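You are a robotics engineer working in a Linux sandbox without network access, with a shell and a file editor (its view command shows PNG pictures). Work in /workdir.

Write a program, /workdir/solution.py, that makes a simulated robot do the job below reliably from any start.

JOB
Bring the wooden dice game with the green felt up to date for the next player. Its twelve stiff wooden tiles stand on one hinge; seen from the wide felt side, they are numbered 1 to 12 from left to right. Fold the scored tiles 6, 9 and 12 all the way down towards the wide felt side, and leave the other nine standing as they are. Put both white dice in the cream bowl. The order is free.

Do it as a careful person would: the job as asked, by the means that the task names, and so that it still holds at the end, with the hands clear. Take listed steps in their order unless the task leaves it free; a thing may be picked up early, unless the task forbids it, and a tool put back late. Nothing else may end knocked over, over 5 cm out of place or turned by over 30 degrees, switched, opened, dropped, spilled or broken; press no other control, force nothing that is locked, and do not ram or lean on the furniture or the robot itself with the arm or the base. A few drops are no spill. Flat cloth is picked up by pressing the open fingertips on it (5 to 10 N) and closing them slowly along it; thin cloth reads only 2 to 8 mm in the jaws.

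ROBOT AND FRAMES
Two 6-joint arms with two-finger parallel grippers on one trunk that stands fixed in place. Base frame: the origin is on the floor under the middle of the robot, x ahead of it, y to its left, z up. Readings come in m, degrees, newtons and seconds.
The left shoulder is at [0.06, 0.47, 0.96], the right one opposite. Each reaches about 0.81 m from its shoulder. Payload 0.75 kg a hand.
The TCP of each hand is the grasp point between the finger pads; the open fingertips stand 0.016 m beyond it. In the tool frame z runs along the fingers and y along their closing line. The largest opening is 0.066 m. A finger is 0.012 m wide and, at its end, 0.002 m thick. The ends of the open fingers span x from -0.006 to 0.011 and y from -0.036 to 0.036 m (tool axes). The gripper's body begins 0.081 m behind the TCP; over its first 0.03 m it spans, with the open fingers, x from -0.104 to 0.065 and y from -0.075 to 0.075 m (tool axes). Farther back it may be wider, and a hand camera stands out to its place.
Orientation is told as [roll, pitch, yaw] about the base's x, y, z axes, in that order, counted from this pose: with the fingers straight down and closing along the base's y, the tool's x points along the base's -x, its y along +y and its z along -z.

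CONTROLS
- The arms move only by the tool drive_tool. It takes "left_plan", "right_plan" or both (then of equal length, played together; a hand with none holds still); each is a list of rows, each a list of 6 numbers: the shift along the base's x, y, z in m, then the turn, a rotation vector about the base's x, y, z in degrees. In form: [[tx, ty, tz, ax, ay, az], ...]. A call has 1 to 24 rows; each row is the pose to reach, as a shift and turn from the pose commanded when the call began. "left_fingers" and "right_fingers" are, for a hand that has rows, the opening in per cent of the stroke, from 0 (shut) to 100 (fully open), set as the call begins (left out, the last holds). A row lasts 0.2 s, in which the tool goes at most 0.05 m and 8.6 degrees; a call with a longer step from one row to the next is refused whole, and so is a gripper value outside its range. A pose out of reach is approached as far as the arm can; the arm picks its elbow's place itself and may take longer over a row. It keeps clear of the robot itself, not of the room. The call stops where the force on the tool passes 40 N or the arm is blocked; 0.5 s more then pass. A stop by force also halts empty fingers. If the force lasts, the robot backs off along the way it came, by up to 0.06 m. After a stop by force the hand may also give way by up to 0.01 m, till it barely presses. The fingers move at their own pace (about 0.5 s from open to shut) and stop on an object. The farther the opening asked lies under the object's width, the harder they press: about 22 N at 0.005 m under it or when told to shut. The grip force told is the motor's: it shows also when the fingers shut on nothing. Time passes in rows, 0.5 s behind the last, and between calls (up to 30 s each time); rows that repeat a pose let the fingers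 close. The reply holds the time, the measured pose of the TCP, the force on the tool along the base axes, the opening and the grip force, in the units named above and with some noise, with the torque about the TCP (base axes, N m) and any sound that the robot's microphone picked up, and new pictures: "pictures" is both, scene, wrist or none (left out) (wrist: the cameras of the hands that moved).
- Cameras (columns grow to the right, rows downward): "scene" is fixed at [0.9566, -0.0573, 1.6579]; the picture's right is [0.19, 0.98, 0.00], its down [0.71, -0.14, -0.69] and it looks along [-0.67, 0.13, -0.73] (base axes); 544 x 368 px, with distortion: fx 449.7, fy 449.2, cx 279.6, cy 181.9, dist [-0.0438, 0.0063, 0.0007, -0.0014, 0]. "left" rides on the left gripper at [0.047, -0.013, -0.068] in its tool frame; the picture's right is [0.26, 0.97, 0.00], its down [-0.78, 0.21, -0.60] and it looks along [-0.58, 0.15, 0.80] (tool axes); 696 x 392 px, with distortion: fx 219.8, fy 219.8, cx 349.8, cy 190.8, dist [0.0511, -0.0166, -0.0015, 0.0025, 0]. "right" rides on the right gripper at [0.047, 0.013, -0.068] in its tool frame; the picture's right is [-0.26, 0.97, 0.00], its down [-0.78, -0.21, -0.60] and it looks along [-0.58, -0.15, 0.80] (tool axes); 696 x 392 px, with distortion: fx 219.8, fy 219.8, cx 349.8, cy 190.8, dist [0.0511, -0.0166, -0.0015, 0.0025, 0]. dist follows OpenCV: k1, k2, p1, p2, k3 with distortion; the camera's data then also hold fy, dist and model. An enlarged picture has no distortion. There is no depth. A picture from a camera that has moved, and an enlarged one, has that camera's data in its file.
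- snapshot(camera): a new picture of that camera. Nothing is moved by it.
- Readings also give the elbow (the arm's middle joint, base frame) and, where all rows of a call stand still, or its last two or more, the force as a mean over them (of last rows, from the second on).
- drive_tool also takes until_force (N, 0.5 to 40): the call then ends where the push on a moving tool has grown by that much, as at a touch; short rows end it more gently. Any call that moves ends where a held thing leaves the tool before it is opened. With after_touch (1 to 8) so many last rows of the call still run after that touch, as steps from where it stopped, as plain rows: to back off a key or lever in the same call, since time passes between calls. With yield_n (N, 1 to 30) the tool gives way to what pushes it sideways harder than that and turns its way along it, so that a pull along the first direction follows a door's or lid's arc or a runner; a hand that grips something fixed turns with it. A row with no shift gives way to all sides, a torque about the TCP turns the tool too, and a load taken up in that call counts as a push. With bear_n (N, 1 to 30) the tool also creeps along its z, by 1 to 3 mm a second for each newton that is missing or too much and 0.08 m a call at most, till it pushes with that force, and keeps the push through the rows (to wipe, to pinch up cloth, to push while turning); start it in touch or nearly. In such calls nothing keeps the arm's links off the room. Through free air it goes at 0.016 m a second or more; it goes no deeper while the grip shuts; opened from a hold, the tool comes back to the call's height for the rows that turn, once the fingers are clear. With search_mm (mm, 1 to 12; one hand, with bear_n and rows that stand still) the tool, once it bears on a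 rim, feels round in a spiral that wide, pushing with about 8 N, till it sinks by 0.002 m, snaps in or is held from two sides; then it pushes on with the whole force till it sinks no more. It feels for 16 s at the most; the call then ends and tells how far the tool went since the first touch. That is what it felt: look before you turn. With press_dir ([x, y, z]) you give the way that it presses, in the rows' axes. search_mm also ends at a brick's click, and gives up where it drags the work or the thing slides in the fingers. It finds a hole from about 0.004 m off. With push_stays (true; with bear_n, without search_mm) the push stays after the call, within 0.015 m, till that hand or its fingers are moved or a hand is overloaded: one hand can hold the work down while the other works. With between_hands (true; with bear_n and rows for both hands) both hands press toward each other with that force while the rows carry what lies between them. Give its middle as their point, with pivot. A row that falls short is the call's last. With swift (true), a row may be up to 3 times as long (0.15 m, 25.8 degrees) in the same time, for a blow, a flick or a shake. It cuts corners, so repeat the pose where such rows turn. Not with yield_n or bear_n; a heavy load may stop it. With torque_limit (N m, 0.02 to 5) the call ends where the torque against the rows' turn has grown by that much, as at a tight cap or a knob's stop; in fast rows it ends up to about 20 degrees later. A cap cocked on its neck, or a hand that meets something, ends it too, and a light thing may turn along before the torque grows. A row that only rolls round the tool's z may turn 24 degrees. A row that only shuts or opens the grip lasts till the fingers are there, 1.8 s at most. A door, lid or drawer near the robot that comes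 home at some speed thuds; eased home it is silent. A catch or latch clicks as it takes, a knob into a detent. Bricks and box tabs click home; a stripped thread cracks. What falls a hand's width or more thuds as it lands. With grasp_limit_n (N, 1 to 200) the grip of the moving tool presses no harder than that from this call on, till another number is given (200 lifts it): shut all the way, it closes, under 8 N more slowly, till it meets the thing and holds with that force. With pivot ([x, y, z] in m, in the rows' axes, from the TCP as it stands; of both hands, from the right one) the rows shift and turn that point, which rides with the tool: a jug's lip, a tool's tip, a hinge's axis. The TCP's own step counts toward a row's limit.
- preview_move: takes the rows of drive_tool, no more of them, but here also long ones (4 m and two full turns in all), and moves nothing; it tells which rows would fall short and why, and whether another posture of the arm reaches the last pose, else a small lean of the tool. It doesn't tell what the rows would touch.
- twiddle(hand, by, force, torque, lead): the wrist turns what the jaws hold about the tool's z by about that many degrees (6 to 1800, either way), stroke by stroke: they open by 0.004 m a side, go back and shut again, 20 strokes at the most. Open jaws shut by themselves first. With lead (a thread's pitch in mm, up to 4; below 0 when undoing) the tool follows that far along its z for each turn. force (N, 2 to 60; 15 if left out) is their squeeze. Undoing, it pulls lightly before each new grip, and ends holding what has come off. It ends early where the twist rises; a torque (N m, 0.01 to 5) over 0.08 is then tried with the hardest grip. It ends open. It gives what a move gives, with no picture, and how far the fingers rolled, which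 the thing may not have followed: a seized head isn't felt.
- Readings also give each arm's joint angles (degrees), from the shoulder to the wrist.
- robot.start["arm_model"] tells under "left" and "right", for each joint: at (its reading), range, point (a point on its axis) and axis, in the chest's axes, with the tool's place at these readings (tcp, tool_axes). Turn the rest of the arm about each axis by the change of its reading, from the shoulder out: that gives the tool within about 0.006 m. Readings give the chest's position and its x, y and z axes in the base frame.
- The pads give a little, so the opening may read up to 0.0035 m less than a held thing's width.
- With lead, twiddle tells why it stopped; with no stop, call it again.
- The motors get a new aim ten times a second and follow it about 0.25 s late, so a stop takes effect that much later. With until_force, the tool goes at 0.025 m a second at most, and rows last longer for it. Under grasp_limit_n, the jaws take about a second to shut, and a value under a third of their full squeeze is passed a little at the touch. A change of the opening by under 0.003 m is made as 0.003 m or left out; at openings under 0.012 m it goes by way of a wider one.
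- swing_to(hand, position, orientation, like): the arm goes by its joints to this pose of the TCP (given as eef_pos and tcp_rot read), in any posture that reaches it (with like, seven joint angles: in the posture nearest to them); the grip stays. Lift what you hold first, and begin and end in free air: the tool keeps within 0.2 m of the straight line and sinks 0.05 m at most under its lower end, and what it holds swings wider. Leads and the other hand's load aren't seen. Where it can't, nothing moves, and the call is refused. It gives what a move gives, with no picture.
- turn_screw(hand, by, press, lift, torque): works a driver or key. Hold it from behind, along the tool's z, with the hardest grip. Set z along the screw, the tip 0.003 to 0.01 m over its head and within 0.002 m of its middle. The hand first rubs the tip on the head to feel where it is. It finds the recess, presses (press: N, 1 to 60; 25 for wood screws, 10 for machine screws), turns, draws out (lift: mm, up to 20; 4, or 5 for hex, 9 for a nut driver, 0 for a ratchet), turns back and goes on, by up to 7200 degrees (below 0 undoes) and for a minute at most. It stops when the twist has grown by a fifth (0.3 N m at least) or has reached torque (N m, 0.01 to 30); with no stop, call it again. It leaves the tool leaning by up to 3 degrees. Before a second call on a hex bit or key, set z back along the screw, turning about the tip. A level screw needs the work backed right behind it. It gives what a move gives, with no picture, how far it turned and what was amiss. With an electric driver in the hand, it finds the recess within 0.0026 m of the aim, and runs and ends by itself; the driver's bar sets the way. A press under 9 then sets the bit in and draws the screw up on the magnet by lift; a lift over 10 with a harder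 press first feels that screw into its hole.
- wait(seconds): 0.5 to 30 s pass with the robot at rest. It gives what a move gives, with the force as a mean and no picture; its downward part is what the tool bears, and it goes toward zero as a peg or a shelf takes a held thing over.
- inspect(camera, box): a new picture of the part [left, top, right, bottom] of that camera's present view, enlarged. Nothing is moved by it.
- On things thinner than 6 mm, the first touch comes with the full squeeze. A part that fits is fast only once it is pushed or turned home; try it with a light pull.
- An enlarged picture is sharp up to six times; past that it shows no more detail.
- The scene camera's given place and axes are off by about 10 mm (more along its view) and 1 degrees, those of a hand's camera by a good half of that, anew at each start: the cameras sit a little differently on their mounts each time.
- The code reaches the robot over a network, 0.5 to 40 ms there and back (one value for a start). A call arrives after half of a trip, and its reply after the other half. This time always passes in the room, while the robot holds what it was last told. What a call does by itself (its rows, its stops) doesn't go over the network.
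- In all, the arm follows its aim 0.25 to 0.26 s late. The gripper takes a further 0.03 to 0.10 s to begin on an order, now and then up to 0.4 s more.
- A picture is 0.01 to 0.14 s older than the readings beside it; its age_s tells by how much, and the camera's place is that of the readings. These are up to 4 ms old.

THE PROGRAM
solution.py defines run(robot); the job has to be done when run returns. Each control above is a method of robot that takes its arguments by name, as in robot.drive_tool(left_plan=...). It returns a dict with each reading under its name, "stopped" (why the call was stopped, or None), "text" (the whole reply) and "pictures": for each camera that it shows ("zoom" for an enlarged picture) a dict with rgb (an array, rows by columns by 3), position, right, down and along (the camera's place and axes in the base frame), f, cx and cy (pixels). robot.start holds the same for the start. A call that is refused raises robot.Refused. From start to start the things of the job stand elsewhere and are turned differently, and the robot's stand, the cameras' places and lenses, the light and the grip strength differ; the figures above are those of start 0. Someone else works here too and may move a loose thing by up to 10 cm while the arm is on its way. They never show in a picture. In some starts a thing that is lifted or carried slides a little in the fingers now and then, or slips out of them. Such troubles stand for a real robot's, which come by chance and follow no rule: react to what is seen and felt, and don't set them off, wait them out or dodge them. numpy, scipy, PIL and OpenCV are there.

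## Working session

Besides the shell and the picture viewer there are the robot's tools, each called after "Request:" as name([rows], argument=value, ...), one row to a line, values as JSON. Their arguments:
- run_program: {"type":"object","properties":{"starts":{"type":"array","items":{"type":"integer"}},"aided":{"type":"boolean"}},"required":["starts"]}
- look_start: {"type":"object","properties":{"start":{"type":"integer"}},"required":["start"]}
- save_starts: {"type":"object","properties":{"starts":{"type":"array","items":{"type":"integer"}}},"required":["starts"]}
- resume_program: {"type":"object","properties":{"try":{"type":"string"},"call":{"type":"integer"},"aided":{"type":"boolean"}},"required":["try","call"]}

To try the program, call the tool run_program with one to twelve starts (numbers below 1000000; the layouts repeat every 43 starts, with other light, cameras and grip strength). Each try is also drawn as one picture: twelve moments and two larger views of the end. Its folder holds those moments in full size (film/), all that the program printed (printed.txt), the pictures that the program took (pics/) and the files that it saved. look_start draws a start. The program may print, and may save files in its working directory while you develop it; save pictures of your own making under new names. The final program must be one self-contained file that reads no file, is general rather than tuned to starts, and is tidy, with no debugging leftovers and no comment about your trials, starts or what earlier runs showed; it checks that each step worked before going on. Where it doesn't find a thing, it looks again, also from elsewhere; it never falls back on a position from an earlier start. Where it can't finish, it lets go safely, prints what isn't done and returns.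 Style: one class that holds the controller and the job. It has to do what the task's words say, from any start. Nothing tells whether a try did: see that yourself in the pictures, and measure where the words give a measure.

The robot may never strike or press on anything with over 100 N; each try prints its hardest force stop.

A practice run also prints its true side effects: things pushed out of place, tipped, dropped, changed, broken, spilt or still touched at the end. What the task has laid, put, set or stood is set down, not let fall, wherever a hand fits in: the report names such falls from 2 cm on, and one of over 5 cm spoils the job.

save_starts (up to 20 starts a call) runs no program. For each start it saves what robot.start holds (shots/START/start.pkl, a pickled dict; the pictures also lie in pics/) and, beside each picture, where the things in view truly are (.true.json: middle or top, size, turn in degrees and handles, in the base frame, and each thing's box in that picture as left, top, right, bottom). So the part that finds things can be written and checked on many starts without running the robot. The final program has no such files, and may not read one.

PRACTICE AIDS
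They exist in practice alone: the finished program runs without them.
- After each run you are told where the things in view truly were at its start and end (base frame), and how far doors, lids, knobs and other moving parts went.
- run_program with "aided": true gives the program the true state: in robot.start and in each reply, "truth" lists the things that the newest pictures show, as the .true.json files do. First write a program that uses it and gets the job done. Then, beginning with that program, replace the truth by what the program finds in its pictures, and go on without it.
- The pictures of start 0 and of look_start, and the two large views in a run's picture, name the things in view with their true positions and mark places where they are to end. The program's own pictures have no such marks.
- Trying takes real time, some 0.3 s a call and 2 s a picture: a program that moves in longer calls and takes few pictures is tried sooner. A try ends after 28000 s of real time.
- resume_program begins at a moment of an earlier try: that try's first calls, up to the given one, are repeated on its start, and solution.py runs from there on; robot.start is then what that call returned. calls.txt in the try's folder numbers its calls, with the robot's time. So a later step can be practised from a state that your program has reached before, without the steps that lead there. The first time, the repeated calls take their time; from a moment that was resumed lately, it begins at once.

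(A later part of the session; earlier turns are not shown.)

```bash
cd /workdir && sed -n 420,800p core.py
```

```text
        others = {n: a for n, a in {**angles, **found}.items() if n != number}
        near[near] = meets_felt(eye, directions[near], others)
        hit = np.array([hits_tile(eye, directions[near], number, angle) for angle in choices])
        score = hit @ covered[near]
        best = np.argmax(score)
        rivals = np.abs(choices - choices[best]) >= 15
        if score[best] - score[rivals].max() >= 15:
            found[number] = choices[best]
    return found


def dark_spots(view, region):
    """The middles of the small dark marks within a mask."""
    size = 2 * int(view.rgb.shape[0] / 30) + 1
    bright = view.rgb.max(2)
    ground = cv2.morphologyEx(bright, cv2.MORPH_CLOSE, np.ones((size, size), np.uint8))
    count, _, stats, middles = cv2.connectedComponentsWithStats(((bright < 0.6 * ground) & region).astype(np.uint8))
    return middles[1:][stats[1:, cv2.CC_STAT_AREA] >= 3]


def polygon_mask(view, points):
    mask = np.zeros(view.rgb.shape[:2], np.uint8)
    if len(points):
        corners = np.clip(project(view, points), -4000, 4000).round().astype(np.int32)
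        cv2.fillConvexPoly(mask, cv2.convexHull(corners), 1)
    return mask > 0


# ---------------------------------------------------------------- the job

class DiceGameJob:
    def __init__(self, robot):
        self.robot = robot
        self.state = robot.start
        self.arm = {}
        for hand in HANDS:
            model = robot.start["arm_model"][hand]
            shoulder, elbow, wrist = (np.array(model["point"][k]) for k in (1, 3, 5))
            self.arm[hand] = SimpleNamespace(
                model=model, lead=np.zeros(len(JOINT_PLAY)), shoulder=shoulder + robot.start["chest position"],
                span=np.linalg.norm(elbow - shoulder) + np.linalg.norm(wrist - elbow),
                hand_length=np.linalg.norm(np.array(model["tcp"]) - wrist) + TIP[2],
                wrist_limit=np.radians(model["range"][5][1]),
                camera_place=CAMERA_PLACE[hand], camera_axes=CAMERA_AXES[hand],
                bias=np.eye(3), holding=False)
        self.counter = COUNTER_GUESS
        self.game = None
        self.angles = {number: 0.0 for number in range(1, 13)}
        self.unchecked = set(self.angles)
        self.bowl = None
        self.bowl_known = False
        self.dice = []
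        self.pick_places = []
        self.last_held = None
        self.placed = 0

    # ------------------------------------------------------------ moving

    def pose(self, hand):
        """The fingertip's place and the tool's axes, the latter with the measured bias."""
        read = Rotation.from_euler("xyz", self.state[hand + "_tcp_rot"], degrees=True).as_matrix() @ STRAIGHT_DOWN
        return self.state[hand + "_eef_pos"] + read @ TIP, self.arm[hand].bias @ read

    def opening(self, hand):
        return self.state[hand + "_opening"]

    def drive(self, hand, rows, **options):
        self.state = self.robot.drive_tool(**{hand + "_plan": [list(map(float, row)) for row in rows]}, **options)
        if self.arm[hand].holding:
            self.last_held = self.pose(hand)[0]
            if self.opening(hand) < DIE_HALF:
                self.arm[hand].holding = False
                raise RuntimeError("the die slipped out of the fingers")
        return self.state["stopped"]

    def grip(self, hand, opening):
        if abs(self.opening(hand) - opening) > 0.002:
            self.drive(hand, np.zeros((4, 6)), **{hand + "_fingers": 100 * opening / STROKE})

    def steer(self, hand, shift, spin, count):
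        """Go a straight way in so many rows, with the command leading each joint by its play."""
        arm = self.arm[hand]
        before = angles = np.radians(self.state[hand + "_joint angles"])
        tcp, rot, _ = kinematics(arm.model, before)
        commanded, commanded_rot, _ = kinematics(arm.model, before + arm.lead)
        play = (JOINT_PLAY + PLAY_PER_METRE * apart(self.pose(hand)[0] + shift, arm.shoulder)) / 2
        lead, rows = arm.lead, []
        for share in np.arange(1, min(count, 24) + 1) / count:
            step = joint_angles(arm.model, tcp + share * shift, turn(share * spin) @ rot, angles) - angles
            angles = angles + step
            lead = np.clip(lead + np.clip(6 * step, -play, play), -play, play)
            place, axes, _ = kinematics(arm.model, angles + lead)
            rows.append(np.r_[place - commanded, np.degrees(turn_of(axes @ commanded_rot.T))])
        stopped = self.drive(hand, rows)
        after = np.radians(self.state[hand + "_joint angles"])
        followed = (after - before) * np.sign(step) > 0.005
        arm.lead = np.where(followed, np.sign(step) * play, np.clip(angles + lead - after, -play, play)) * (not stopped)
        return stopped

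    def move(self, hand, tip, rot, within=0.006, tries=6, step=0.02):
        """Bring the fingertip to a place, adding what the soft joints fall short by; gives the miss."""
        bias, stops = self.arm[hand].bias, 0
        for _ in range(tries):
            now, now_rot = self.pose(hand)
            spin = turn_of(bias.T @ rot @ now_rot.T @ bias)
            if np.linalg.norm(tip - now) < within and np.linalg.norm(spin) < 0.045:
                break
            shift = tip - now - (rot - now_rot) @ TIP
            count = int(max(np.linalg.norm(shift) / step, np.linalg.norm(spin) / 0.08, 1)) + 1
            if self.steer(hand, shift, spin, count):
                stops += 1
                if stops > 1:
                    raise RuntimeError("the %s arm was stopped: %s" % (hand, self.state["stopped"]))
        return np.linalg.norm(tip - self.pose(hand)[0])

    def above(self, tip, rot, height=TRAVEL_HEIGHT):
        """The point back along the fingers that lies at a height over the counter."""
        return tip + rot[:, 2] * (self.counter + height - tip[2]) / rot[2, 2]

    def rise(self, hand):
        tip, rot = self.pose(hand)
        if tip[2] < self.counter + TRAVEL_HEIGHT - 0.02:
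            goal = self.above(tip, rot)
            while self.strain(hand, goal, rot) > 10 and apart(goal, tip) < 0.15:
                goal = goal - 0.005 * flat(self.azimuth(hand, goal))
            if self.move(hand, goal, rot, within=0.01) > 0.025:
                raise RuntimeError("the %s hand does not come up" % hand)

    def travel(self, hand, tip, rot):
        """Go to a pose above the things, with the other hand out of the way."""
        other = HANDS[1 - HANDS.index(hand)]
        if apart(self.pose(other)[0], tip) < 0.4 and apart(self.pose(other)[0], self.rest(other)) > 0.05:
            self.park(other)
        self.rise(hand)
        self.move(hand, tip, rot)

    def rest(self, hand):
        return self.arm[hand].shoulder * [1, 1, 0] + [0.24, 0, self.robot.start[hand + "_eef_pos"][2] - TIP[2]]

    def park(self, hand):
        self.rise(hand)
        self.move(hand, self.rest(hand), STRAIGHT_DOWN, within=0.015)

    # ------------------------------------------------------------ planning

    def azimuth(self, hand, point):
        return bearing(point - self.arm[hand].shoulder)

    def nearer_hand(self, point):
        return min(HANDS, key=lambda hand: apart(point, self.arm[hand].shoulder))

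    def strain(self, hand, tips, rot):
        """A cost that grows as the arm nears its full stretch or the wrist its stop."""
        arm = self.arm[hand]
        fingers = rot[..., 2] @ arm.bias
        wrist = tips - arm.hand_length * fingers - arm.shoulder
        span = np.linalg.norm(wrist, axis=-1)
        pitch = np.arcsin(wrist[..., 2] / span) - np.arccos(np.minimum(span / arm.span, 1))
        forearm = unit(wrist * [1, 1, 0]) * np.cos(pitch)[..., None] + np.sin(pitch)[..., None] * UP
        bend = np.arccos(np.clip((forearm * fingers).sum(-1), -1, 1))
        return (np.maximum(span - (arm.span - 0.04), 0) / 0.02) ** 2 \
            + (np.maximum(span - (arm.span - 0.008), 0) / 0.001) ** 2 \
            + np.degrees(np.maximum(bend - (arm.wrist_limit - 0.08), 0)) ** 2

    def clearance(self, points, tile=None):
        """How far points are from the counter, the game (but for one tile) and the bowl."""
        gap = points[..., 2] - self.counter
        if self.game is not None:
            local = (points - self.game.origin) @ self.game.rot
            section = np.stack([box_distance(local[..., :2], -GAME_HALF, GAME_HALF), local[..., 2]], -1)
            gap = np.minimum(gap, box_distance(section, np.array([-1.0, 0]), np.array([0, FELT_HEIGHT])))
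            gap = np.minimum(gap, box_distance(section, np.array([-0.012, 0]), np.array([0, WALL_HEIGHT + WALL_ROUND])))
            if gap.min() < 0.06:
                for number, angle in self.angles.items():
                    if number != tile:
                        hinge, axes = tile_frame(number, angle)
                        gap = np.minimum(gap, box_distance((local - hinge) @ axes, TILE_LOW, TILE_HIGH))
        if self.bowl is not None:
            section = np.stack([apart(points, self.bowl), points[..., 2] - self.bowl[2]], -1)
            wall = np.min([np.linalg.norm(section - a - (b - a) * np.clip(
                (section - a) @ (b - a) / ((b - a) @ (b - a)), 0, 1)[..., None], axis=-1)
                for a, b in zip(BOWL_WALL[:-1], BOWL_WALL[1:])], axis=0)
            under = section[..., 1] < np.interp(section[..., 0], *BOWL_WALL.T, right=-1)
            gap = np.minimum(gap, np.where(under, wall - 0.008, wall))
        return gap

    def cheapest(self, hand, options, opening, tile=None, avoid=()):
        """Of options (cost, tool axes, fingertip path), the best in reach and clear of things."""
        body = hand_points(hand, opening)
        best = SimpleNamespace(cost=np.inf)
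        costs, rots, paths = (np.array(part) for part in zip(*options))
        costs = costs + self.strain(hand, paths, rots[:, None]).max(1)
        order = np.argsort(costs)
        for cost, rot, path in zip(costs[order], rots[order], paths[order]):
            if cost >= best.cost:
                break
            points = path[:, None] + body @ rot.T
            gap = self.clearance(points, tile).min()
            for point in avoid:
                gap = min(gap, np.linalg.norm(points - point, axis=-1).min() - 0.012)
            cost += (max(0.009 - gap, 0) / 0.003) ** 2 + (max(0.002 - gap, 0) / 0.001) ** 2
            if cost < best.cost:
                best = SimpleNamespace(cost=cost, rot=rot, path=path, gap=gap, hand=hand)
        return best

    def approach(self, tip, rot):
        """The straight way in along the fingers, from the travel height to a point."""
        return np.array([self.above(tip, rot), tip - 0.04 * rot[:, 2], tip - 0.02 * rot[:, 2], tip])

    def look_from(self, hand, tip, heading=None):
        """Hold the fingertip near a point, as upright as the arm allows."""
        toward = self.azimuth(hand, tip)
        heading = toward if heading is None else heading
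        options = [(self.strain(hand, spot, rot) + (tilt / 12) ** 2 + (back / 0.02) ** 2, spot, rot)
                   for tilt in range(0, 45, 4) for rot in [leaning(heading, tilt, toward)]
                   for back in np.arange(0, 0.4, 0.02) for spot in [tip - back * flat(toward)]]
        self.travel(hand, *min(options, key=lambda option: option[0])[1:])

    # ------------------------------------------------------------ seeing

    def make_view(self, camera, picture):
        """A picture with its camera's best known place, and the images that edges are sought in."""
        red, green, blue = np.moveaxis(cv2.GaussianBlur(picture["rgb"].astype(np.float32), (0, 0), 0.7), -1, 0)
        axes = np.array([picture["right"], picture["down"], picture["along"]]).T
        view = SimpleNamespace(
            camera=camera, rgb=picture["rgb"], pos=np.array(picture["position"], float),
            rot=Rotation.from_matrix(axes).as_matrix(), centre=np.array([picture["cx"], picture["cy"]]),
            focal=np.array([picture["f"], picture.get("fy", picture["f"])]),
            dist=np.array(picture.get("dist", np.zeros(5)), float), hidden=np.zeros(red.shape, bool),
            green=(green - red) / (green + red + 20), light=np.log(red + green + 60),
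            white=(blue + 10) / (np.maximum(red, green) + 10), blue=blue / 255)
        view.pivot = view.pos
        if camera in HANDS:
            arm = self.arm[camera]
            read = view.rot @ CAMERA_AXES[camera].T
            view.pivot = view.pos + read @ (TIP - CAMERA_PLACE[camera])
            view.bias, view.tool = arm.bias, arm.bias @ read
            view.tcp = view.pivot - view.tool @ TIP
            view.pos, view.rot = view.tcp + view.tool @ arm.camera_place, view.tool @ arm.camera_axes
            held = [TIP + np.array(list(np.ndindex(2, 2, 2))) * 0.03 - 0.015] if arm.holding else []
            for hull in finger_hulls(self.opening(camera)) + held:
                view.hidden |= polygon_mask(view, view.tcp + hull @ view.tool.T)
        return view

    def look(self, camera):
        return self.make_view(camera, self.robot.snapshot(camera=camera)["pictures"][camera])

    def zoom(self, view, point, radius):
        """An enlarged picture of what lies within a radius of a point."""
        size = np.array(view.rgb.shape[1::-1])
        half = size / 2 * np.clip(2 * radius * pixels_per_metre(view, point) / size[1], 1 / 6, 0.98)
        middle = np.clip(project(view, point), half, size - half)
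        box = [int(value) for value in np.r_[middle - half, middle + half]]
        return self.make_view(view.camera, self.robot.inspect(camera=view.camera, box=box)["pictures"]["zoom"])

    def calibrate(self, hand):
        """Find how the camera sits on its mount, from the open fingers in its picture."""
        arm = self.arm[hand]
        self.grip(hand, STROKE)
        for aside in (0.2, 0.05, 0.3, None):
            view = self.look(hand)
            outline = finger_outline(self.opening(hand))
            points, normals, image, least = outline(view, view.tcp, view.tool)[0]
            span = np.arange(-0.0195, 0.02, 0.0013)
            shifts = np.stack(np.meshgrid(span, span, span), -1).reshape(-1, 3)
            shift = best_shift(view, (points[::2], normals[::2], image, least), shifts, 2.5)[0]
            fit = fit_edges(view, view.tcp + shift, view.tool, outline, (8, 6, 4, 3, 2, 2),
                            [0.02] * 3 + [1e-6] + [0.01] * 3, pivot=view.pos)
            if fit.share > 0.85:
                tcp, tool = fit.seen
                arm.camera_place, arm.camera_axes = (view.pos - tcp) @ tool, tool.T @ view.rot
                return
            if aside:
                self.look_from(hand, np.array([0.4, SIDE[hand] * aside, self.counter + 0.16]))
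        raise RuntimeError("the %s camera does not show its fingers clearly" % hand)

    def straighten(self, view, fit):
        """Things stand upright, so the lean that a fit shows is the hand's own."""
        if view.camera in HANDS:
            arm = self.arm[view.camera]
            arm.bias = turn(-fit.skew * [1, 1, 0]) @ view.bias

    def viewpoints(self, near=None):
        """Pictures from one place after another, those closest to a point first."""
        yield self.look("scene")
        spots = [np.array([x, y, self.counter + 0.21]) for x in (0.30, 0.42) for y in (-0.08, 0.12, -0.28, 0.32, -0.48)]
        if near is not None:
            spots.sort(key=lambda spot: apart(spot, near))
        for spot in spots:
            hand = self.nearer_hand(spot)
            self.look_from(hand, spot, self.azimuth(hand, spot) / 3)
            self.grip(hand, STROKE)
            yield self.look(hand)

    def felt_middle(self, view):
        """The middle of the largest green patch on the counter, if it can be the felt."""
        height = self.counter + FELT_HEIGHT
        plan = from_above(view, np.minimum(view.green, 0.6 - view.white + view.green), height) > 0.12
        count, _, stats, middles = cv2.connectedComponentsWithStats(plan.astype(np.uint8))
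        if count < 2 or stats[1:, cv2.CC_STAT_AREA].max() * CELL ** 2 < 0.012:
            return None
        column, row = middles[1 + np.argmax(stats[1:, cv2.CC_STAT_AREA])].astype(int)
        return np.r_[GRID[row, column], self.counter]

    def match_game(self, view, middle):
        """The game's rough place: the turn and shift at which its felt matches the green best."""
        plan = np.nan_to_num(np.sign(from_above(view, view.green, self.counter + FELT_HEIGHT) - 0.1))[::2, ::2]
        half = 56
        plan = np.pad(plan, half)
        span = np.arange(-half, half + 1) * 2 * CELL
        spots = np.stack(np.meshgrid(span, span, [FELT_HEIGHT], indexing="ij"), -1).reshape(-1, 3)
        matches = []
        for yaw in np.radians(np.arange(0, 360, 5)):
            rot = turn(yaw * UP)
            local, eye = spots @ rot, (view.pos - middle) @ rot
            inside = (np.abs(local[:, :2]) < GAME_HALF + 0.015).all(1)
            pattern = np.zeros(len(spots), np.float32)
            pattern[inside] = 2.0 * meets_felt(eye, local[inside] - eye, self.angles) - 1
            score = cv2.matchTemplate(plan, pattern.reshape(len(span), -1), cv2.TM_CCORR)
            row, column = np.unravel_index(np.argmax(score), score.shape)
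            matches.append((score.max(), np.r_[GRID[2 * row, 2 * column], self.counter], rot))
        return max(matches, key=lambda match: match[0])[1:]

    def fit_game(self, view, origin, rot, radii):
        """Measure the game in a hand's picture; gives its place as that camera sees it, or None."""
        spread = [0.02, 0.02, 0.008, 0.05] + [0.04, 0.04, 1e-6]
        fits = []
        for aside in (0, -0.012, 0.012):
            rough = fit_edges(view, origin + aside * rot[:, 1], rot, game_outline(self.angles, False), radii, spread)
            fits.append(fit_edges(view, *rough.seen, game_outline(self.angles, True), (6, 4, 3, 2, 2), spread))
            if fits[-1].share > 0.8:
                break
        fit = max(fits, key=lambda fit: fit.share)
        if fit.share < 0.6 or fit.count < 80:
            return None
        at, axes = fit.seen
        level = turn(np.cross(axes[:, 2], UP))
        self.game = SimpleNamespace(origin=view.pivot + level @ (at - view.pivot), rot=level @ axes)
        self.arm[view.camera].bias = level @ view.bias
        return fit.seen

    def find_game(self):
        for view in self.viewpoints(self.game and self.game.origin):
            middle = self.felt_middle(view)
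            if middle is None:
                continue
            hand = self.nearer_hand(middle)
            self.grip(hand, STROKE)
            for back, height in ((0.08, 0.2), (0.11, 0.24)):
                self.look_from(hand, middle + [-back, 0, height], 0.0)
                view = self.look(hand)
                closer = self.felt_middle(view)
                if closer is not None:
                    middle = closer
                    if self.fit_game(view, *self.match_game(view, middle), (24, 16, 10, 6)) is not None:
                        self.counter = self.game.origin[2]
                        return
        raise RuntimeError("the game is not found")

    def fit_bowl(self, view, near=None):
        """Find the bowl by its rim; tells whether the picture shows it."""
        spots = pale_spots(view, self.counter + BOWL_HEIGHT, BOWL_RADIUS - 0.01, BOWL_RADIUS + 0.01, 0.025)[:6]
        guesses = [spot - BOWL_HEIGHT * UP for spot in spots]
        for guess in guesses if near is None else [near] + guesses:
            reach = 0.012 * pixels_per_metre(view, guess + BOWL_HEIGHT * UP)
            fit = fit_edges(view, guess * [1, 1, 0] + self.counter * UP, np.eye(3), rim_outline,
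                            [max(3, int(reach * share)) for share in (1, 0.7, 0.4, 0.25, 0.15, 0.12)],
                            [0.02, 0.02, 0.003, 1e-6, 0.025, 0.025, 1e-6])
            if fit.share > 0.7 and fit.count >= 45 and abs(fit.origin[2] - self.counter) < 0.012:
                self.bowl = fit.origin
                self.straighten(view, fit)
                return True
        return False

    def find_bowl(self):
        """Find the bowl and measure it from close by."""
        for view in self.viewpoints(self.bowl if self.bowl is not None else self.game and self.game.origin):
            if self.fit_bowl(view) and any(self.bowl_views(self.nearer_hand(self.bowl))):
                self.bowl_known = True
                return
        raise RuntimeError("the bowl is not found")
```

```bash
cd /workdir && sed -n 800,1164p core.py
```

```text
        raise RuntimeError("the bowl is not found")

    def bowl_views(self, hand):
        """Pictures from over the bowl, from different sides, in which its rim is found."""
        toward = self.azimuth(hand, self.bowl)
        for heading in toward + np.array([0, 0.6, -0.6]):
            self.look_from(hand, self.bowl + 0.13 * UP - 0.035 * flat(heading), heading)
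            self.grip(hand, STROKE)
            view = self.look(hand)
            if self.fit_bowl(view, self.bowl):
                yield view

    def fit_die(self, view, guess):
        """Enlarge a spot and fit a die there; gives the fit, or None if it is no die."""
        if not in_sight(view, guess):
            return None
        view = self.zoom(view, guess, 0.028)
        scale = pixels_per_metre(view, guess) / 1000
        span = np.arange(-0.014, 0.0141, 0.001)
        shifts = np.stack(np.meshgrid(span, span, [0]), -1).reshape(-1, 3)
        starts = []
        for yaw in np.radians(np.arange(0, 90, 11.25)):
            shift, score = best_shift(view, die_outline(view, guess, turn(yaw * UP))[0], shifts, 1.2 * scale)
            starts.append((score, guess + shift, turn(yaw * UP)))
        depth, lean = (0.006, 0.03) if view.camera in HANDS else (0.001, 1e-6)
        fit = fit_edges(view, *max(starts, key=lambda start: start[0])[1:], die_outline,
                        [max(3, int(scale * mm)) for mm in (3, 2, 1.5, 1, 0.7, 0.5)],
                        [0.02, 0.02, depth, 0.3, lean, lean, 1e-6])
        pips = dark_spots(view, polygon_mask(view, die_outline(view, *fit.seen)[0][0]))
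        if fit.share < 0.6 or fit.count < 32 or not len(pips) or abs(fit.origin[2] - self.counter - DIE_HALF) > 0.02:
            return None
        return fit

    def loose_dice(self, view, near=None):
        """A die that a picture shows outside the bowl, near a point if one is given, and its neighbour."""
        spots = pale_spots(view, self.counter + 1.4 * DIE_HALF, 0.002, 0.024, 0.08)
        spots = [spot - 0.4 * DIE_HALF * UP for spot in spots if not self.in_bowl(spot)][:8]
        if near is not None:
            spots = [spot for spot in spots if apart(spot, near) < 0.15][:5]
            spots = sorted(spots, key=lambda spot: apart(spot, near) > 0.05) + [near]
        found = []
        for spot in spots[:6]:
            if len(found) + self.placed < DICE and all(0.014 < apart(spot, die.origin) < 0.07 for die in found):
                fit = self.fit_die(view, spot)
                if fit and not self.in_bowl(fit.origin) and all(apart(fit.origin, die.origin) > 0.012 for die in found):
                    found.append(fit)
        return found

    def in_bowl(self, point):
        return self.bowl is not None and apart(point, self.bowl) < 0.035

    def find_dice(self, near):
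        """Look until a die is seen outside the bowl; tells whether one is."""
        for hand in HANDS:
            self.park(hand)
        for view in self.viewpoints(near):
            self.dice = self.loose_dice(view)
            if self.dice:
                return True
        return False

    def pips_in_bowl(self, view):
        """The places of the pips that show in the bowl."""
        view = self.zoom(view, self.bowl + 0.02 * UP, 0.05)
        floor = self.bowl + 0.025 * UP + 0.045 * flat(np.linspace(0, 2 * np.pi, 24))
        rim = self.bowl + BOWL_HEIGHT * UP + (BOWL_RADIUS - 0.005) * flat(np.linspace(0, 2 * np.pi, 24))
        fingers = cv2.dilate(view.hidden.astype(np.uint8), np.ones((15, 15), np.uint8)) > 0
        pips = dark_spots(view, polygon_mask(view, floor) & polygon_mask(view, rim) & ~fingers)
        height = self.bowl[2] + BOWL_WALL[0, 1] + 1.5 * DIE_HALF
        return on_plane(view, pips, height) if len(pips) else np.zeros((0, 3))

    def count_in_bowl(self, hand, expected):
        """How many dice show in the bowl: the pips of two spread wider than one die."""
        count = 0
        for view in self.bowl_views(hand):
            pips = self.pips_in_bowl(view)
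            if len(pips):
                count = max(count, 1 + int(apart(pips[:, None], pips).max() > 2.6 * DIE_HALF))
            if count >= expected:
                return expected
        return count

    # ------------------------------------------------------------ tiles

    def at_tile(self, number, path):
        """Points (x, z) from a tile's hinge, in the base frame."""
        local = tile_frame(number, 0)[0] + np.insert(np.array(path, float), 1, 0, axis=-1)
        return self.game.origin + local @ self.game.rot.T

    def facing(self, hand):
        """The heading across the hinge that points away from a hand's shoulder."""
        across = bearing(self.game.rot[:, 0])
        return across + np.pi * (np.cos(across - self.azimuth(hand, self.game.origin)) < 0)

    def plan_stroke(self, number, path):
        """The hand and its lean for a stroke at a tile."""
        points = self.at_tile(number, [HOVER, *path])
        plans = []
        for hand in HANDS:
            toward, facing = self.azimuth(hand, points[-1]), self.facing(hand)
            options = [((tilt / 15) ** 2 + (twist / 15) ** 2, leaning(facing + np.radians(twist), tilt, way), points)
                       for tilt in range(0, 37, 3) for twist in (-15, 0, 15) for way in (toward, facing)]
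            plans.append(self.cheapest(hand, options, 0.0, tile=number))
        return min(plans, key=lambda plan: plan.cost)

    def read_tiles(self, hand):
        """Measure the game and the angles of its tiles from where the hand is."""
        view = self.look(hand)
        seen = self.fit_game(view, self.game.origin, self.game.rot, (16, 10, 6))
        if seen is None:
            self.find_game()
            raise RuntimeError("the game was not where it had been seen")
        angles = tile_angles(view, *seen, self.angles)
        self.angles.update(angles)
        self.unchecked -= set(angles)

    def push_tile(self, number, path, angle):
        """Set the shut fingertips at the start of a path and push a tile along it to an angle."""
        plan = self.plan_stroke(number, path)
        hand, rot = plan.hand, plan.rot
        if plan.cost > 30:
            raise RuntimeError("tile %d is out of reach" % number)
        self.travel(hand, plan.path[0], rot)
        self.grip(hand, 0.0)
        for stage, allowed in ((HOVER, 0.03), ((path[0][0], 0.06), 0.013)):
            self.move(hand, self.at_tile(number, stage), rot, within=0.005)
            if self.fit_game(self.look(hand), self.game.origin, self.game.rot, (16, 10, 6)) is None:
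                self.find_game()
            if np.linalg.norm(self.at_tile(number, stage) - self.pose(hand)[0]) > allowed:
                raise RuntimeError("the game was not where it had been seen")
        self.unchecked |= {number - 1, number, number + 1} & set(self.angles)
        for point in path:
            tries = {path[0]: 4, path[-1]: 2}.get(point, 1)
            if self.move(hand, self.at_tile(number, point), rot, within=0.0025, tries=tries, step=0.006) > 0.011:
                raise RuntimeError("the fingertips left their way round tile %d" % number)
        self.angles[number] = angle
        self.rise(hand)
        self.read_tiles(hand)

    def tiles_wrong(self):
        return [number for number in sorted(self.angles, reverse=True)
                if abs(self.angles[number] - (FOLDED_DEG if number in SCORED else 0)) > 9]

    def view_tile(self, number):
        """Look down on a tile and its neighbours."""
        spot = self.at_tile(np.clip(number, 2, 11), (0.025, 0.11))
        hand = self.nearer_hand(spot)
        self.look_from(hand, spot, self.facing(hand))
        self.read_tiles(hand)

    def tend_tiles(self):
        """Fold a scored tile, stand a leaning one up again, or look at one that has not been seen since."""
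        if self.game is None:
            self.find_game()
        for number in self.tiles_wrong():
            if number in SCORED:
                return self.push_tile(number, FOLD_PATH, FOLDED_DEG)
        for number in self.tiles_wrong():
            self.view_tile(number)
            if number in self.tiles_wrong() and self.angles[number] <= 75:
                return self.push_tile(number, RAISE_PATH, 0.0)
        if self.unchecked:
            self.view_tile(max(self.unchecked))

    # ------------------------------------------------------------ dice

    def plan_pick(self, hand, die):
        """The lean at which the jaws close on two faces of a die."""
        toward = self.azimuth(hand, die.origin)
        options = []
        for face in bearing(die.rot[:, 0]) + np.arange(4) * np.pi / 2:
            for twist in (0, -10, 10, -22, 22, 45):
                heading = face + np.radians(twist)
                if np.cos(heading - toward) > -0.2:
                    for tilt in range(0, 41, 4):
                        rot = leaning(heading, tilt, heading)
                        cost = (tilt / 16) ** 2 + abs(twist) / 4 + 2 * (1 - np.cos(heading - toward))
                        options.append((cost, rot, self.approach(self.grasp_point(die, rot), rot)))
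        others = [other.origin for other in self.dice if apart(other.origin, die.origin) > 0.012]
        return self.cheapest(hand, options, PICK_OPENING, avoid=others)

    @staticmethod
    def grasp_point(die, rot):
        return die.origin + GRASP_DEPTH * rot[:, 2]

    def plan_release(self, hand, pips=()):
        """Where in the bowl, and at what lean, to set a die down."""
        toward = self.azimuth(hand, self.bowl)
        places = []
        for radius in (0.012, 0.022, 0.032, 0.042):
            slope = np.interp(radius + DIE_HALF / 2, *BOWL_WALL.T) - BOWL_WALL[0, 1]
            for spot in self.bowl + radius * flat(toward + np.arange(8) * np.pi / 4):
                crowding = np.mean([max(0.022 - apart(spot, pip), 0) / 0.003 for pip in pips] or [0])
                places += [((radius / 0.025) ** 2 + (fall / 0.007) ** 2 + crowding ** 2,
                            spot + (BOWL_WALL[0, 1] + DIE_HALF + fall) * UP)
                           for fall in (0.005, 0.009, 0.013, 0.017, 0.023, 0.03) if fall > slope + 0.002]
        options = [(cost + (tilt / 20) ** 2 + (twist / 30) ** 2, rot, self.approach(place + GRASP_DEPTH * rot[:, 2], rot))
                   for tilt in range(0, 45, 4) for twist in (-25, 0, 25)
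                   for rot in [leaning(toward + np.radians(twist), tilt, toward)] for cost, place in places]
        return self.cheapest(hand, options, RELEASE_OPENING, avoid=pips)

    def plan_rest(self, hand, near):
        """A free place for a die toward a point; between things that stand on the counter, so never off it."""
        known = [self.bowl, *self.pick_places]
        if self.game is not None:
            known += [self.game.origin + self.game.rot[:, :2] @ (GAME_HALF * (2 * np.array(corner) - 1))
                      for corner in np.ndindex(2, 2)]
        area = cv2.convexHull(np.array(known, np.float32)[:, :2].copy())
        spots = [np.r_[spot, self.counter + DIE_HALF] for spot in GRID[::10, ::10].reshape(-1, 2)
                 if cv2.pointPolygonTest(area, tuple(spot), True) > 0.01]
        spots = [spot for spot in spots if self.clearance(spot + 0.04 * UP) > 0.035 and apart(spot, self.bowl) > 0.11]
        options = []
        for spot in spots + self.pick_places[-1:]:
            toward = self.azimuth(hand, spot)
            for tilt in range(0, 41, 8):
                rot = leaning(toward, tilt, toward)
                cost = (tilt / 12) ** 2 + apart(spot, near) / 0.03 \
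                    + 50 * any(apart(spot, die.origin) < 0.05 for die in self.dice)
                options.append((cost, rot, self.approach(spot + 0.004 * UP + GRASP_DEPTH * rot[:, 2], rot)))
        return self.cheapest(hand, options, RELEASE_OPENING)

    def pick(self, hand, die):
        """Close in on a die, looking again at every stage, and lift it."""
        plan = self.plan_pick(hand, die)
        for _ in range(4):
            self.travel(hand, plan.path[0], plan.rot)
            self.grip(hand, STROKE)
            view, before = self.look(hand), die.origin
            self.dice = self.loose_dice(view, before)
            if not self.dice:
                raise RuntimeError("the die is not where it was seen")
            die = min(self.dice, key=lambda die: apart(die.origin, before))
            self.straighten(view, die)
            plan = self.plan_pick(hand, die)
            if plan.cost > 30:
                raise RuntimeError("the %s hand cannot get at the die" % hand)
            if apart(die.origin, before) < 0.03:
                break
        self.grip(hand, PICK_OPENING)
        self.move(hand, plan.path[0], plan.rot, within=0.01)
        for back, allowed in ((0.035, 0.012), (0.012, 0.006)):
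            self.move(hand, self.grasp_point(die, plan.rot) - back * plan.rot[:, 2], plan.rot, within=0.003, step=0.015)
            seen = self.fit_die(self.look(hand), die.origin)
            if seen is None or apart(seen.origin, die.origin) > allowed:
                raise RuntimeError("the die is not where it was seen")
            die = seen
        self.move(hand, self.grasp_point(die, plan.rot), plan.rot, within=0.0015, tries=4, step=0.006)
        self.grip(hand, 0.0)
        if not DIE_HALF < self.opening(hand) < 2.5 * DIE_HALF:
            self.grip(hand, PICK_OPENING)
            raise RuntimeError("the fingers did not close on the die")
        self.arm[hand].holding = True
        self.pick_places.append(die.origin)
        self.dice = [other for other in self.dice if apart(other.origin, die.origin) > 0.012]
        self.rise(hand)

    def set_down(self, hand, tip, rot):
        if self.move(hand, tip, rot, within=0.002, tries=3, step=0.01) > 0.008:
            raise RuntimeError("the die does not get down to its place")
        self.arm[hand].holding = False
        self.grip(hand, RELEASE_OPENING)
        self.rise(hand)

    def put_on_counter(self, hand, near):
        plan = self.plan_rest(hand, near)
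        for _ in range(3):
            self.travel(hand, plan.path[0], plan.rot)
            view, before = self.look(hand), plan.path[-1]
            self.fit_bowl(view)
            self.dice += self.loose_dice(view, before)
            plan = self.plan_rest(hand, near)
            if apart(plan.path[-1], before) < 0.03:
                break
        for point in plan.path[:-1:2]:
            self.move(hand, point, plan.rot, within=0.005)
        self.set_down(hand, plan.path[-1], plan.rot)
        self.dice.append(SimpleNamespace(origin=plan.path[-1], rot=turn(bearing(plan.rot[:, 0]) * UP)))

    def put_in_bowl(self, hand):
        """Carry the die over the bowl, measure the bowl from there and set the die on a free spot."""
        plan = self.plan_release(hand)
        for _ in range(5):
            if plan.cost > 45:
                break
            self.travel(hand, plan.path[0], plan.rot)
            view, before = self.look(hand), self.bowl
            if not self.fit_bowl(view, before):
                if not self.fit_bowl(self.look("scene")):
                    break
                plan = self.plan_release(hand)
                continue
            plan = self.plan_release(hand, self.pips_in_bowl(view))
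            if apart(self.bowl, before) > 0.025 or plan.cost > 45:
                continue
            self.move(hand, plan.path[0], plan.rot, within=0.01)
            self.move(hand, self.above(plan.path[-1], plan.rot, BOWL_HEIGHT + 0.02), plan.rot, within=0.004)
            before = self.bowl
            if self.fit_bowl(self.look(hand), before) and apart(self.bowl, before) < 0.01:
                self.move(hand, plan.path[-2] + self.bowl - before, plan.rot, within=0.003, step=0.012)
                return self.set_down(hand, plan.path[-1] + self.bowl - before, plan.rot)
        self.bowl_known = False
        raise RuntimeError("no way into the bowl is found")

    def move_die(self):
        """Bring one loose die into the bowl or, if no hand reaches both, half way there."""
        if not self.bowl_known:
            self.find_bowl()
        release = {hand: self.plan_release(hand).cost for hand in HANDS}
        setter = min(HANDS, key=release.get)
        if not self.dice and not self.find_dice(self.last_held if self.last_held is not None else self.bowl):
            self.placed = self.count_in_bowl(setter, DICE)
            if self.placed < DICE:
                raise RuntimeError("a die is not found")
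            return
        cost, die, hand = min(((self.plan_pick(hand, die).cost + min(release[hand], release[setter] + 12), die, hand)
                               for die in self.dice for hand in HANDS), key=lambda choice: choice[0])
        self.pick(hand, die)
        if release[hand] > release[setter] + 12:
            self.put_on_counter(hand, self.arm[setter].shoulder)
        else:
            self.put_in_bowl(hand)
            self.last_held = None
            self.placed = self.count_in_bowl(hand, self.placed + 1)

    # ------------------------------------------------------------ the whole

    def let_go(self, hand):
        """Bring a hand clear of the things, empty."""
        self.rise(hand)
        if self.arm[hand].holding:
            self.put_on_counter(hand, self.pick_places[-1])

    def attempt(self, step, *arguments):
        """Run a step; tells whether it went through."""
        try:
            step(*arguments)
            return True
        except (RuntimeError, self.robot.Refused) as trouble:
            print("Trouble:", trouble)
            return False

    def persist(self, step, done, tries):
        """Repeat a step until its work is done, clearing the hands after each trouble."""
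        for _ in range(tries):
            if not done() and not self.attempt(step):
                for hand in HANDS:
                    any(self.attempt(self.let_go, hand) for _ in range(3))

    def run(self):
        for hand in HANDS:
            self.attempt(self.calibrate, hand)
        self.persist(self.find_game, lambda: self.game is not None, 2)
        self.persist(self.move_die, lambda: self.placed == DICE, 12)
        self.persist(self.tend_tiles, lambda: not self.tiles_wrong() and not self.unchecked, 14)
        for hand in HANDS:
            self.attempt(self.park, hand)
        undone = ["tile %d is not as it should be" % number for number in self.tiles_wrong()]
        undone += ["tile %d could not be checked" % number for number in sorted(self.unchecked)]
        if self.placed < DICE:
            undone.append("only %d of the dice are seen in the bowl" % self.placed)
        print("Not done: " + "; ".join(undone) if undone else "Done.")


def run(robot):
    DiceGameJob(robot).run()
```

```bash
cd /workdir && cat ed.py mk.sh tail.py pv.py rv.py sm.py calls.py plans.py; ls runs runs/008_start6
```

```text
s=open('core.py').read()
def rep(a,b,n=1):
    global s
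    assert s.count(a)==n,(s.count(a),a)
    s=s.replace(a,b); open('core.py','w').write(s)
def between(a,b,new):
    global s
    i=s.index(a); j=s.index(b,i); s=s[:i]+new+s[j:]; open('core.py','w').write(s)
#!/bin/bash
# mk.sh dev [extra.py] | final
if [ "$1" = final ]; then cp core.py solution.py; else cat core.py $2 tail.py > solution.py; fi
python3 -m py_compile solution.py


# ======== development logging ========
import pickle as _pk, traceback as _tb, time as _time
_LOG, _TR = [], []
def _strip(r):
    r = {k: v for k, v in r.items() if k != 'text' or r.get('stopped')}
    if 'pictures' in r: r['pictures'] = {c: {k: v for k, v in p.items() if k != 'rgb'} for c, p in r['pictures'].items()}
    return r
class _Proxy:
    def __init__(s, r): s._r = r; s.start = r.start; s.Refused = r.Refused
    def __getattr__(s, n):
        f = getattr(s._r, n)
        def g(**k):
            r = f(**k); _LOG.append((n, k, _strip(r)))
            if r.get('stopped'): _t('STOPPED', r['stopped'])
            return r
        return g
def _f(a):
    if isinstance(a, np.ndarray): return str(np.round(a, 4).tolist()) if a.size <= 3 else '(%s)' % (a.shape,)
    if isinstance(a, (float, np.floating)): return '%.4g' % a
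    if isinstance(a, dict): return '{' + ' '.join('%s:%s' % (k, _f(v)) for k, v in a.items()) + '}'
    if isinstance(a, SimpleNamespace):
        if hasattr(a, 'rgb'): return a.camera
        if hasattr(a, 'share'): return 'fit(%s yaw %.0f skew %s n %d sh %.2f)' % (_f(a.origin), np.degrees(bearing(a.rot[:, 0])), np.round(np.degrees(a.skew), 1).tolist(), a.count, a.share)
        if hasattr(a, 'gap'): return 'plan(%s cost %.1f gap %.1f tilt %.0f head %.0f end %s)' % (a.hand, a.cost, a.gap * 1000, np.degrees(np.arccos(min(1, -a.rot[2, 2]))), np.degrees(bearing(-a.rot[:, 0])), _f(a.path[-1]))
    return str(a)[:90]
def _t(*a): _TR.append('%d/%d ' % (len(_LOG), sum(len(x[2].get('pictures') or ()) for x in _LOG)) + ' '.join(_f(x) for x in a))
def _wrap(name, show):
    f = getattr(DiceGameJob, name, None)
    if f is None: return
    def g(self, *a, **k):
        if show is None: _t('>>', name, *[x for x in a[:2] if not isinstance(x, tuple)])
        try: r = f(self, *a, **k)
        except Exception as e: _t('!!', name, repr(e)); raise
        if show: _t(name, *show(self, a, k, r))
        return r
    setattr(DiceGameJob, name, g)
for _n in ('find_game', 'find_bowl', 'find_dice', 'push_tile', 'view_tile', 'pick', 'put_in_bowl', 'put_on_counter', 'park', 'set_down'): _wrap(_n, None)
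_wrap('count_in_bowl', lambda s, a, k, r: (a[1], '->', r))
_wrap('read_tiles', lambda s, a, k, r: ({n: int(v) for n, v in s.angles.items() if v}, 'unchecked', sorted(s.unchecked)))
_wrap('move', lambda s, a, k, r: (a[0], a[1], 'err', np.round((s.pose(a[0])[0] - a[1]) * 1000, 1), 'F', np.round(s.state[a[0] + '_contact_force'])))
_wrap('grip', lambda s, a, k, r: (a[0], a[1], s.opening(a[0])))
_wrap('fit_game', lambda s, a, k, r: (r is not None, s.game and s.game.origin, s.game and np.degrees(bearing(s.game.rot[:, 0])), 'bias', np.round(np.degrees(turn_of(s.arm[a[0].camera].bias)), 1)))
_wrap('fit_bowl', lambda s, a, k, r: (a[0], r, s.bowl))
_wrap('fit_die', lambda s, a, k, r: (a[0], a[1], r is not None))
_wrap('pips_in_bowl', lambda s, a, k, r: (np.round((r - s.bowl)[:, :2] * 1000).astype(int).tolist(),))
_wrap('cheapest', lambda s, a, k, r: (r,))
_st = DiceGameJob.steer
def _steer(s, hand, shift, spin, count):
    a = s.pose(hand)[0] + shift; r0 = s.pose(hand)[1]; r = _st(s, hand, shift, spin, count)
    if count <= 24: _t('      steer', hand[0], np.round(shift * 1000), 'miss', np.round((s.pose(hand)[0] - a - (turn(spin) @ r0 - r0) @ TIP) * 1000, 1))
    return r
DiceGameJob.steer = _steer
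import copy as _cp
_VIEWS = []
_mv = DiceGameJob.make_view
def _make_view(s, camera, picture):
    _VIEWS.append(_cp.deepcopy(dict(camera=camera, picture={k: v for k, v in picture.items() if k != 'rgb'}, state=_strip(s.state), job={k: v for k, v in vars(s).items() if k not in ('robot', 'state')})))
    return _mv(s, camera, picture)
DiceGameJob.make_view = _make_view
_fe = fit_edges
def fit_edges(view, origin, rot, outline, *a, **k):
    r = _fe(view, origin, rot, outline, *a, **k); _t('   ', outline.__qualname__[:6], r)
    if _HOOK: _HOOK(view, outline, r)
    return r
_HOOK = None
_run = run
def run(robot):
    try: _run(_Proxy(robot))
    except Exception: print(_tb.format_exc()[-700:])
    finally:
        if not getattr(robot, '__dict__', {}).get('offline'):
            _pk.dump((_strip(robot.start), _LOG), open('log.pkl', 'wb')); _pk.dump(_VIEWS, open('views.pkl', 'wb')); open('trace.txt', 'w').write('\n'.join(_TR) + '\n')
"""pv.py cols run:i,j,k [run:...]  -> v1.png of the program's pictures (numbers as in trace)"""
import glob,cv2,sys,os
from dev import *
def pics(run): return sorted((f for f in glob.glob(f'runs/{run}/pics/*.png') if not os.path.basename(f).startswith('000_')),key=lambda f:int(os.path.basename(f).split('_')[0]))
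if __name__=='__main__':
    ims=[];lab=[]
    for a in sys.argv[2:]:
        run,ix=a.split(':'); fs=pics(run)
        for i in ix.split(','): ims.append(cv2.imread(fs[int(i)-1])[...,::-1]); lab.append(run[4:]+':'+i)
    c=int(sys.argv[1]); w=min(696,1500//c); mont(ims,c,'v1.png',lab,(w,w*392//696))
import pickle,cv2,numpy as np,core,functools
from pv import pics
class R: pass
@functools.lru_cache(8)
def views(run): return pickle.load(open(f'runs/{run}/views.pkl','rb')),pics(run),pickle.load(open(f'runs/{run}/log.pkl','rb'))[0]
def view(run,i):
    import copy
    V,fs,st=views(run); v=copy.deepcopy(V[i-1]); r=R(); r.start=st; j=core.DiceGameJob(r); vars(j).update(v['job']); j.state=v['state']
    return j,j.make_view(v['camera'],dict(v['picture'],rgb=cv2.imread(fs[i-1])[...,::-1].copy()))
"""one-line summaries of traces: sm.py 008"""
import sys,glob,re,numpy as np
for d in sorted(glob.glob(f'runs/{sys.argv[1]}_*'),key=lambda d:int(d.split('start')[1])):
    L=open(d+'/trace.txt').read().splitlines()
    g=lambda p:[l for l in L if re.search(p,l)]
    F=[np.linalg.norm(eval(l.split(' F ')[1])) for l in g(' move ')]
    sh=lambda p:' '.join(l.split('sh ')[1][1:4] for l in g(p))
    last=[];
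    for i,l in enumerate(L):
        if '>> set_down' in l:
            c=[x for x in L[:i] if 'cheapest' in x][-1]; last.append(re.search(r'\((\w)\w+ cost (\S+) gap (\S+) tilt (\S+)',c).groups())
    print(d[5:],L[-1].split()[0],'Fmax %.0f'%max(F),'fing',sh('finger fit'),'set',['/'.join(x) for x in last],'cnt',[l.split('count_in_bowl ')[1] for l in g(' count_in_bowl')],'views',len(g('>> view_tile')),'push',[l.split()[-1] for l in g('>> push_tile')],'failfit b%d g%d d%d'%(len(g('fit_bowl [lr].*False')),len(g('fit_game False')),len(g('fit_die .*False'))),g('read_tiles')[-1].split('read_tiles')[1] if g('read_tiles') else '')
    for l in g('!!|STOPPED')[:8]: print('     ',l[:130])
import sys,pickle,numpy as np
np.set_printoptions(precision=4,suppress=True,linewidth=200)
run=sys.argv[1]; a,b=int(sys.argv[2]),int(sys.argv[3])
st,log=pickle.load(open(f'runs/{run}/log.pkl','rb'))
for i,(n,k,r) in enumerate(log):
    if a<=i+1<=b:
        if n=='drive_tool':
            h='left' if 'left_plan' in k else 'right'
            p=np.array(k[h+'_plan'])
            print(i+1,h[0],len(p),'rows',np.round(p[-1,:3]*1000,1),np.round(p[-1,3:],1),{x:y for x,y in k.items() if 'plan' not in x},'->',np.array(r[h+'_eef_pos']),r[h+'_tcp_rot'],'F',np.round(r[h+'_contact_force']),'op',r[h+'_opening'],'t',r['t'],r['stopped'] or '', r.get('sound') or '')
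        else: print(i+1,n,k)
"""offline: planner costs on true layouts"""
import pickle,json,glob,numpy as np,sys
from core import *
class R: pass
def truth(s):
    T={}
    for f in glob.glob(f'shots/{s}/**/*.true.json',recursive=True):
        d=json.load(open(f))
        for t in (d if isinstance(d,list) else d['things']): T[(t['name'],tuple(t['centre']))]=t
    return list(T.values())
def job(s):
    r=R(); r.start=pickle.load(open(f'shots/{s}/start.pkl','rb')); j=DiceGameJob(r)
    for t in truth(s):
        m=np.array(t['centre'])
        if t['name']=='dice game': j.game=SimpleNamespace(origin=np.r_[m[:2],.92],rot=np.eye(3))
        if t['name']=='bowl': j.bowl=np.r_[m[:2],.92]
        if t['name']=='dice': j.dice.append(SimpleNamespace(origin=m,rot=turn(np.radians(t['yaw'])*UP)))
    return j
if __name__=='__main__':
  tl=lambda p:np.degrees(np.arccos(-p.rot[2,2]))
  for s in range(30):
    j=job(s); o='%2d g%s b%s'%(s,np.round(j.game.origin[:2],2),np.round(j.bowl[:2],2))
    for n in SCORED: p=j.plan_stroke(n,FOLD_PATH); o+=' %s%.0f/%.0f'%(p.hand[0],p.cost,tl(p)); j.angles[n]=120
    o+=' |rel'
    for h in HANDS: p=j.plan_release(h); o+=' %s%.0f/%.0f/%.0f'%(h[0],min(p.cost,99),tl(p),p.gap*1000)
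    for d in j.dice:
        o+=' |%s'%np.round(d.origin[:2],2)
        for h in HANDS: p=j.plan_pick(h,d); o+=' %s%.0f/%.0f'%(h[0],min(p.cost,99),p.gap*1000)
    print(o)
runs:
003_start0
004_start1
005_start0
005_start10
005_start26
005_start6
006_start0
007_start0
007_start13
007_start2
008_start13
008_start17
008_start2
008_start6

runs/008_start6:
calls.txt
film
film.png
log.pkl
pics
printed.txt
solution.py
trace.txt
views.pkl
```

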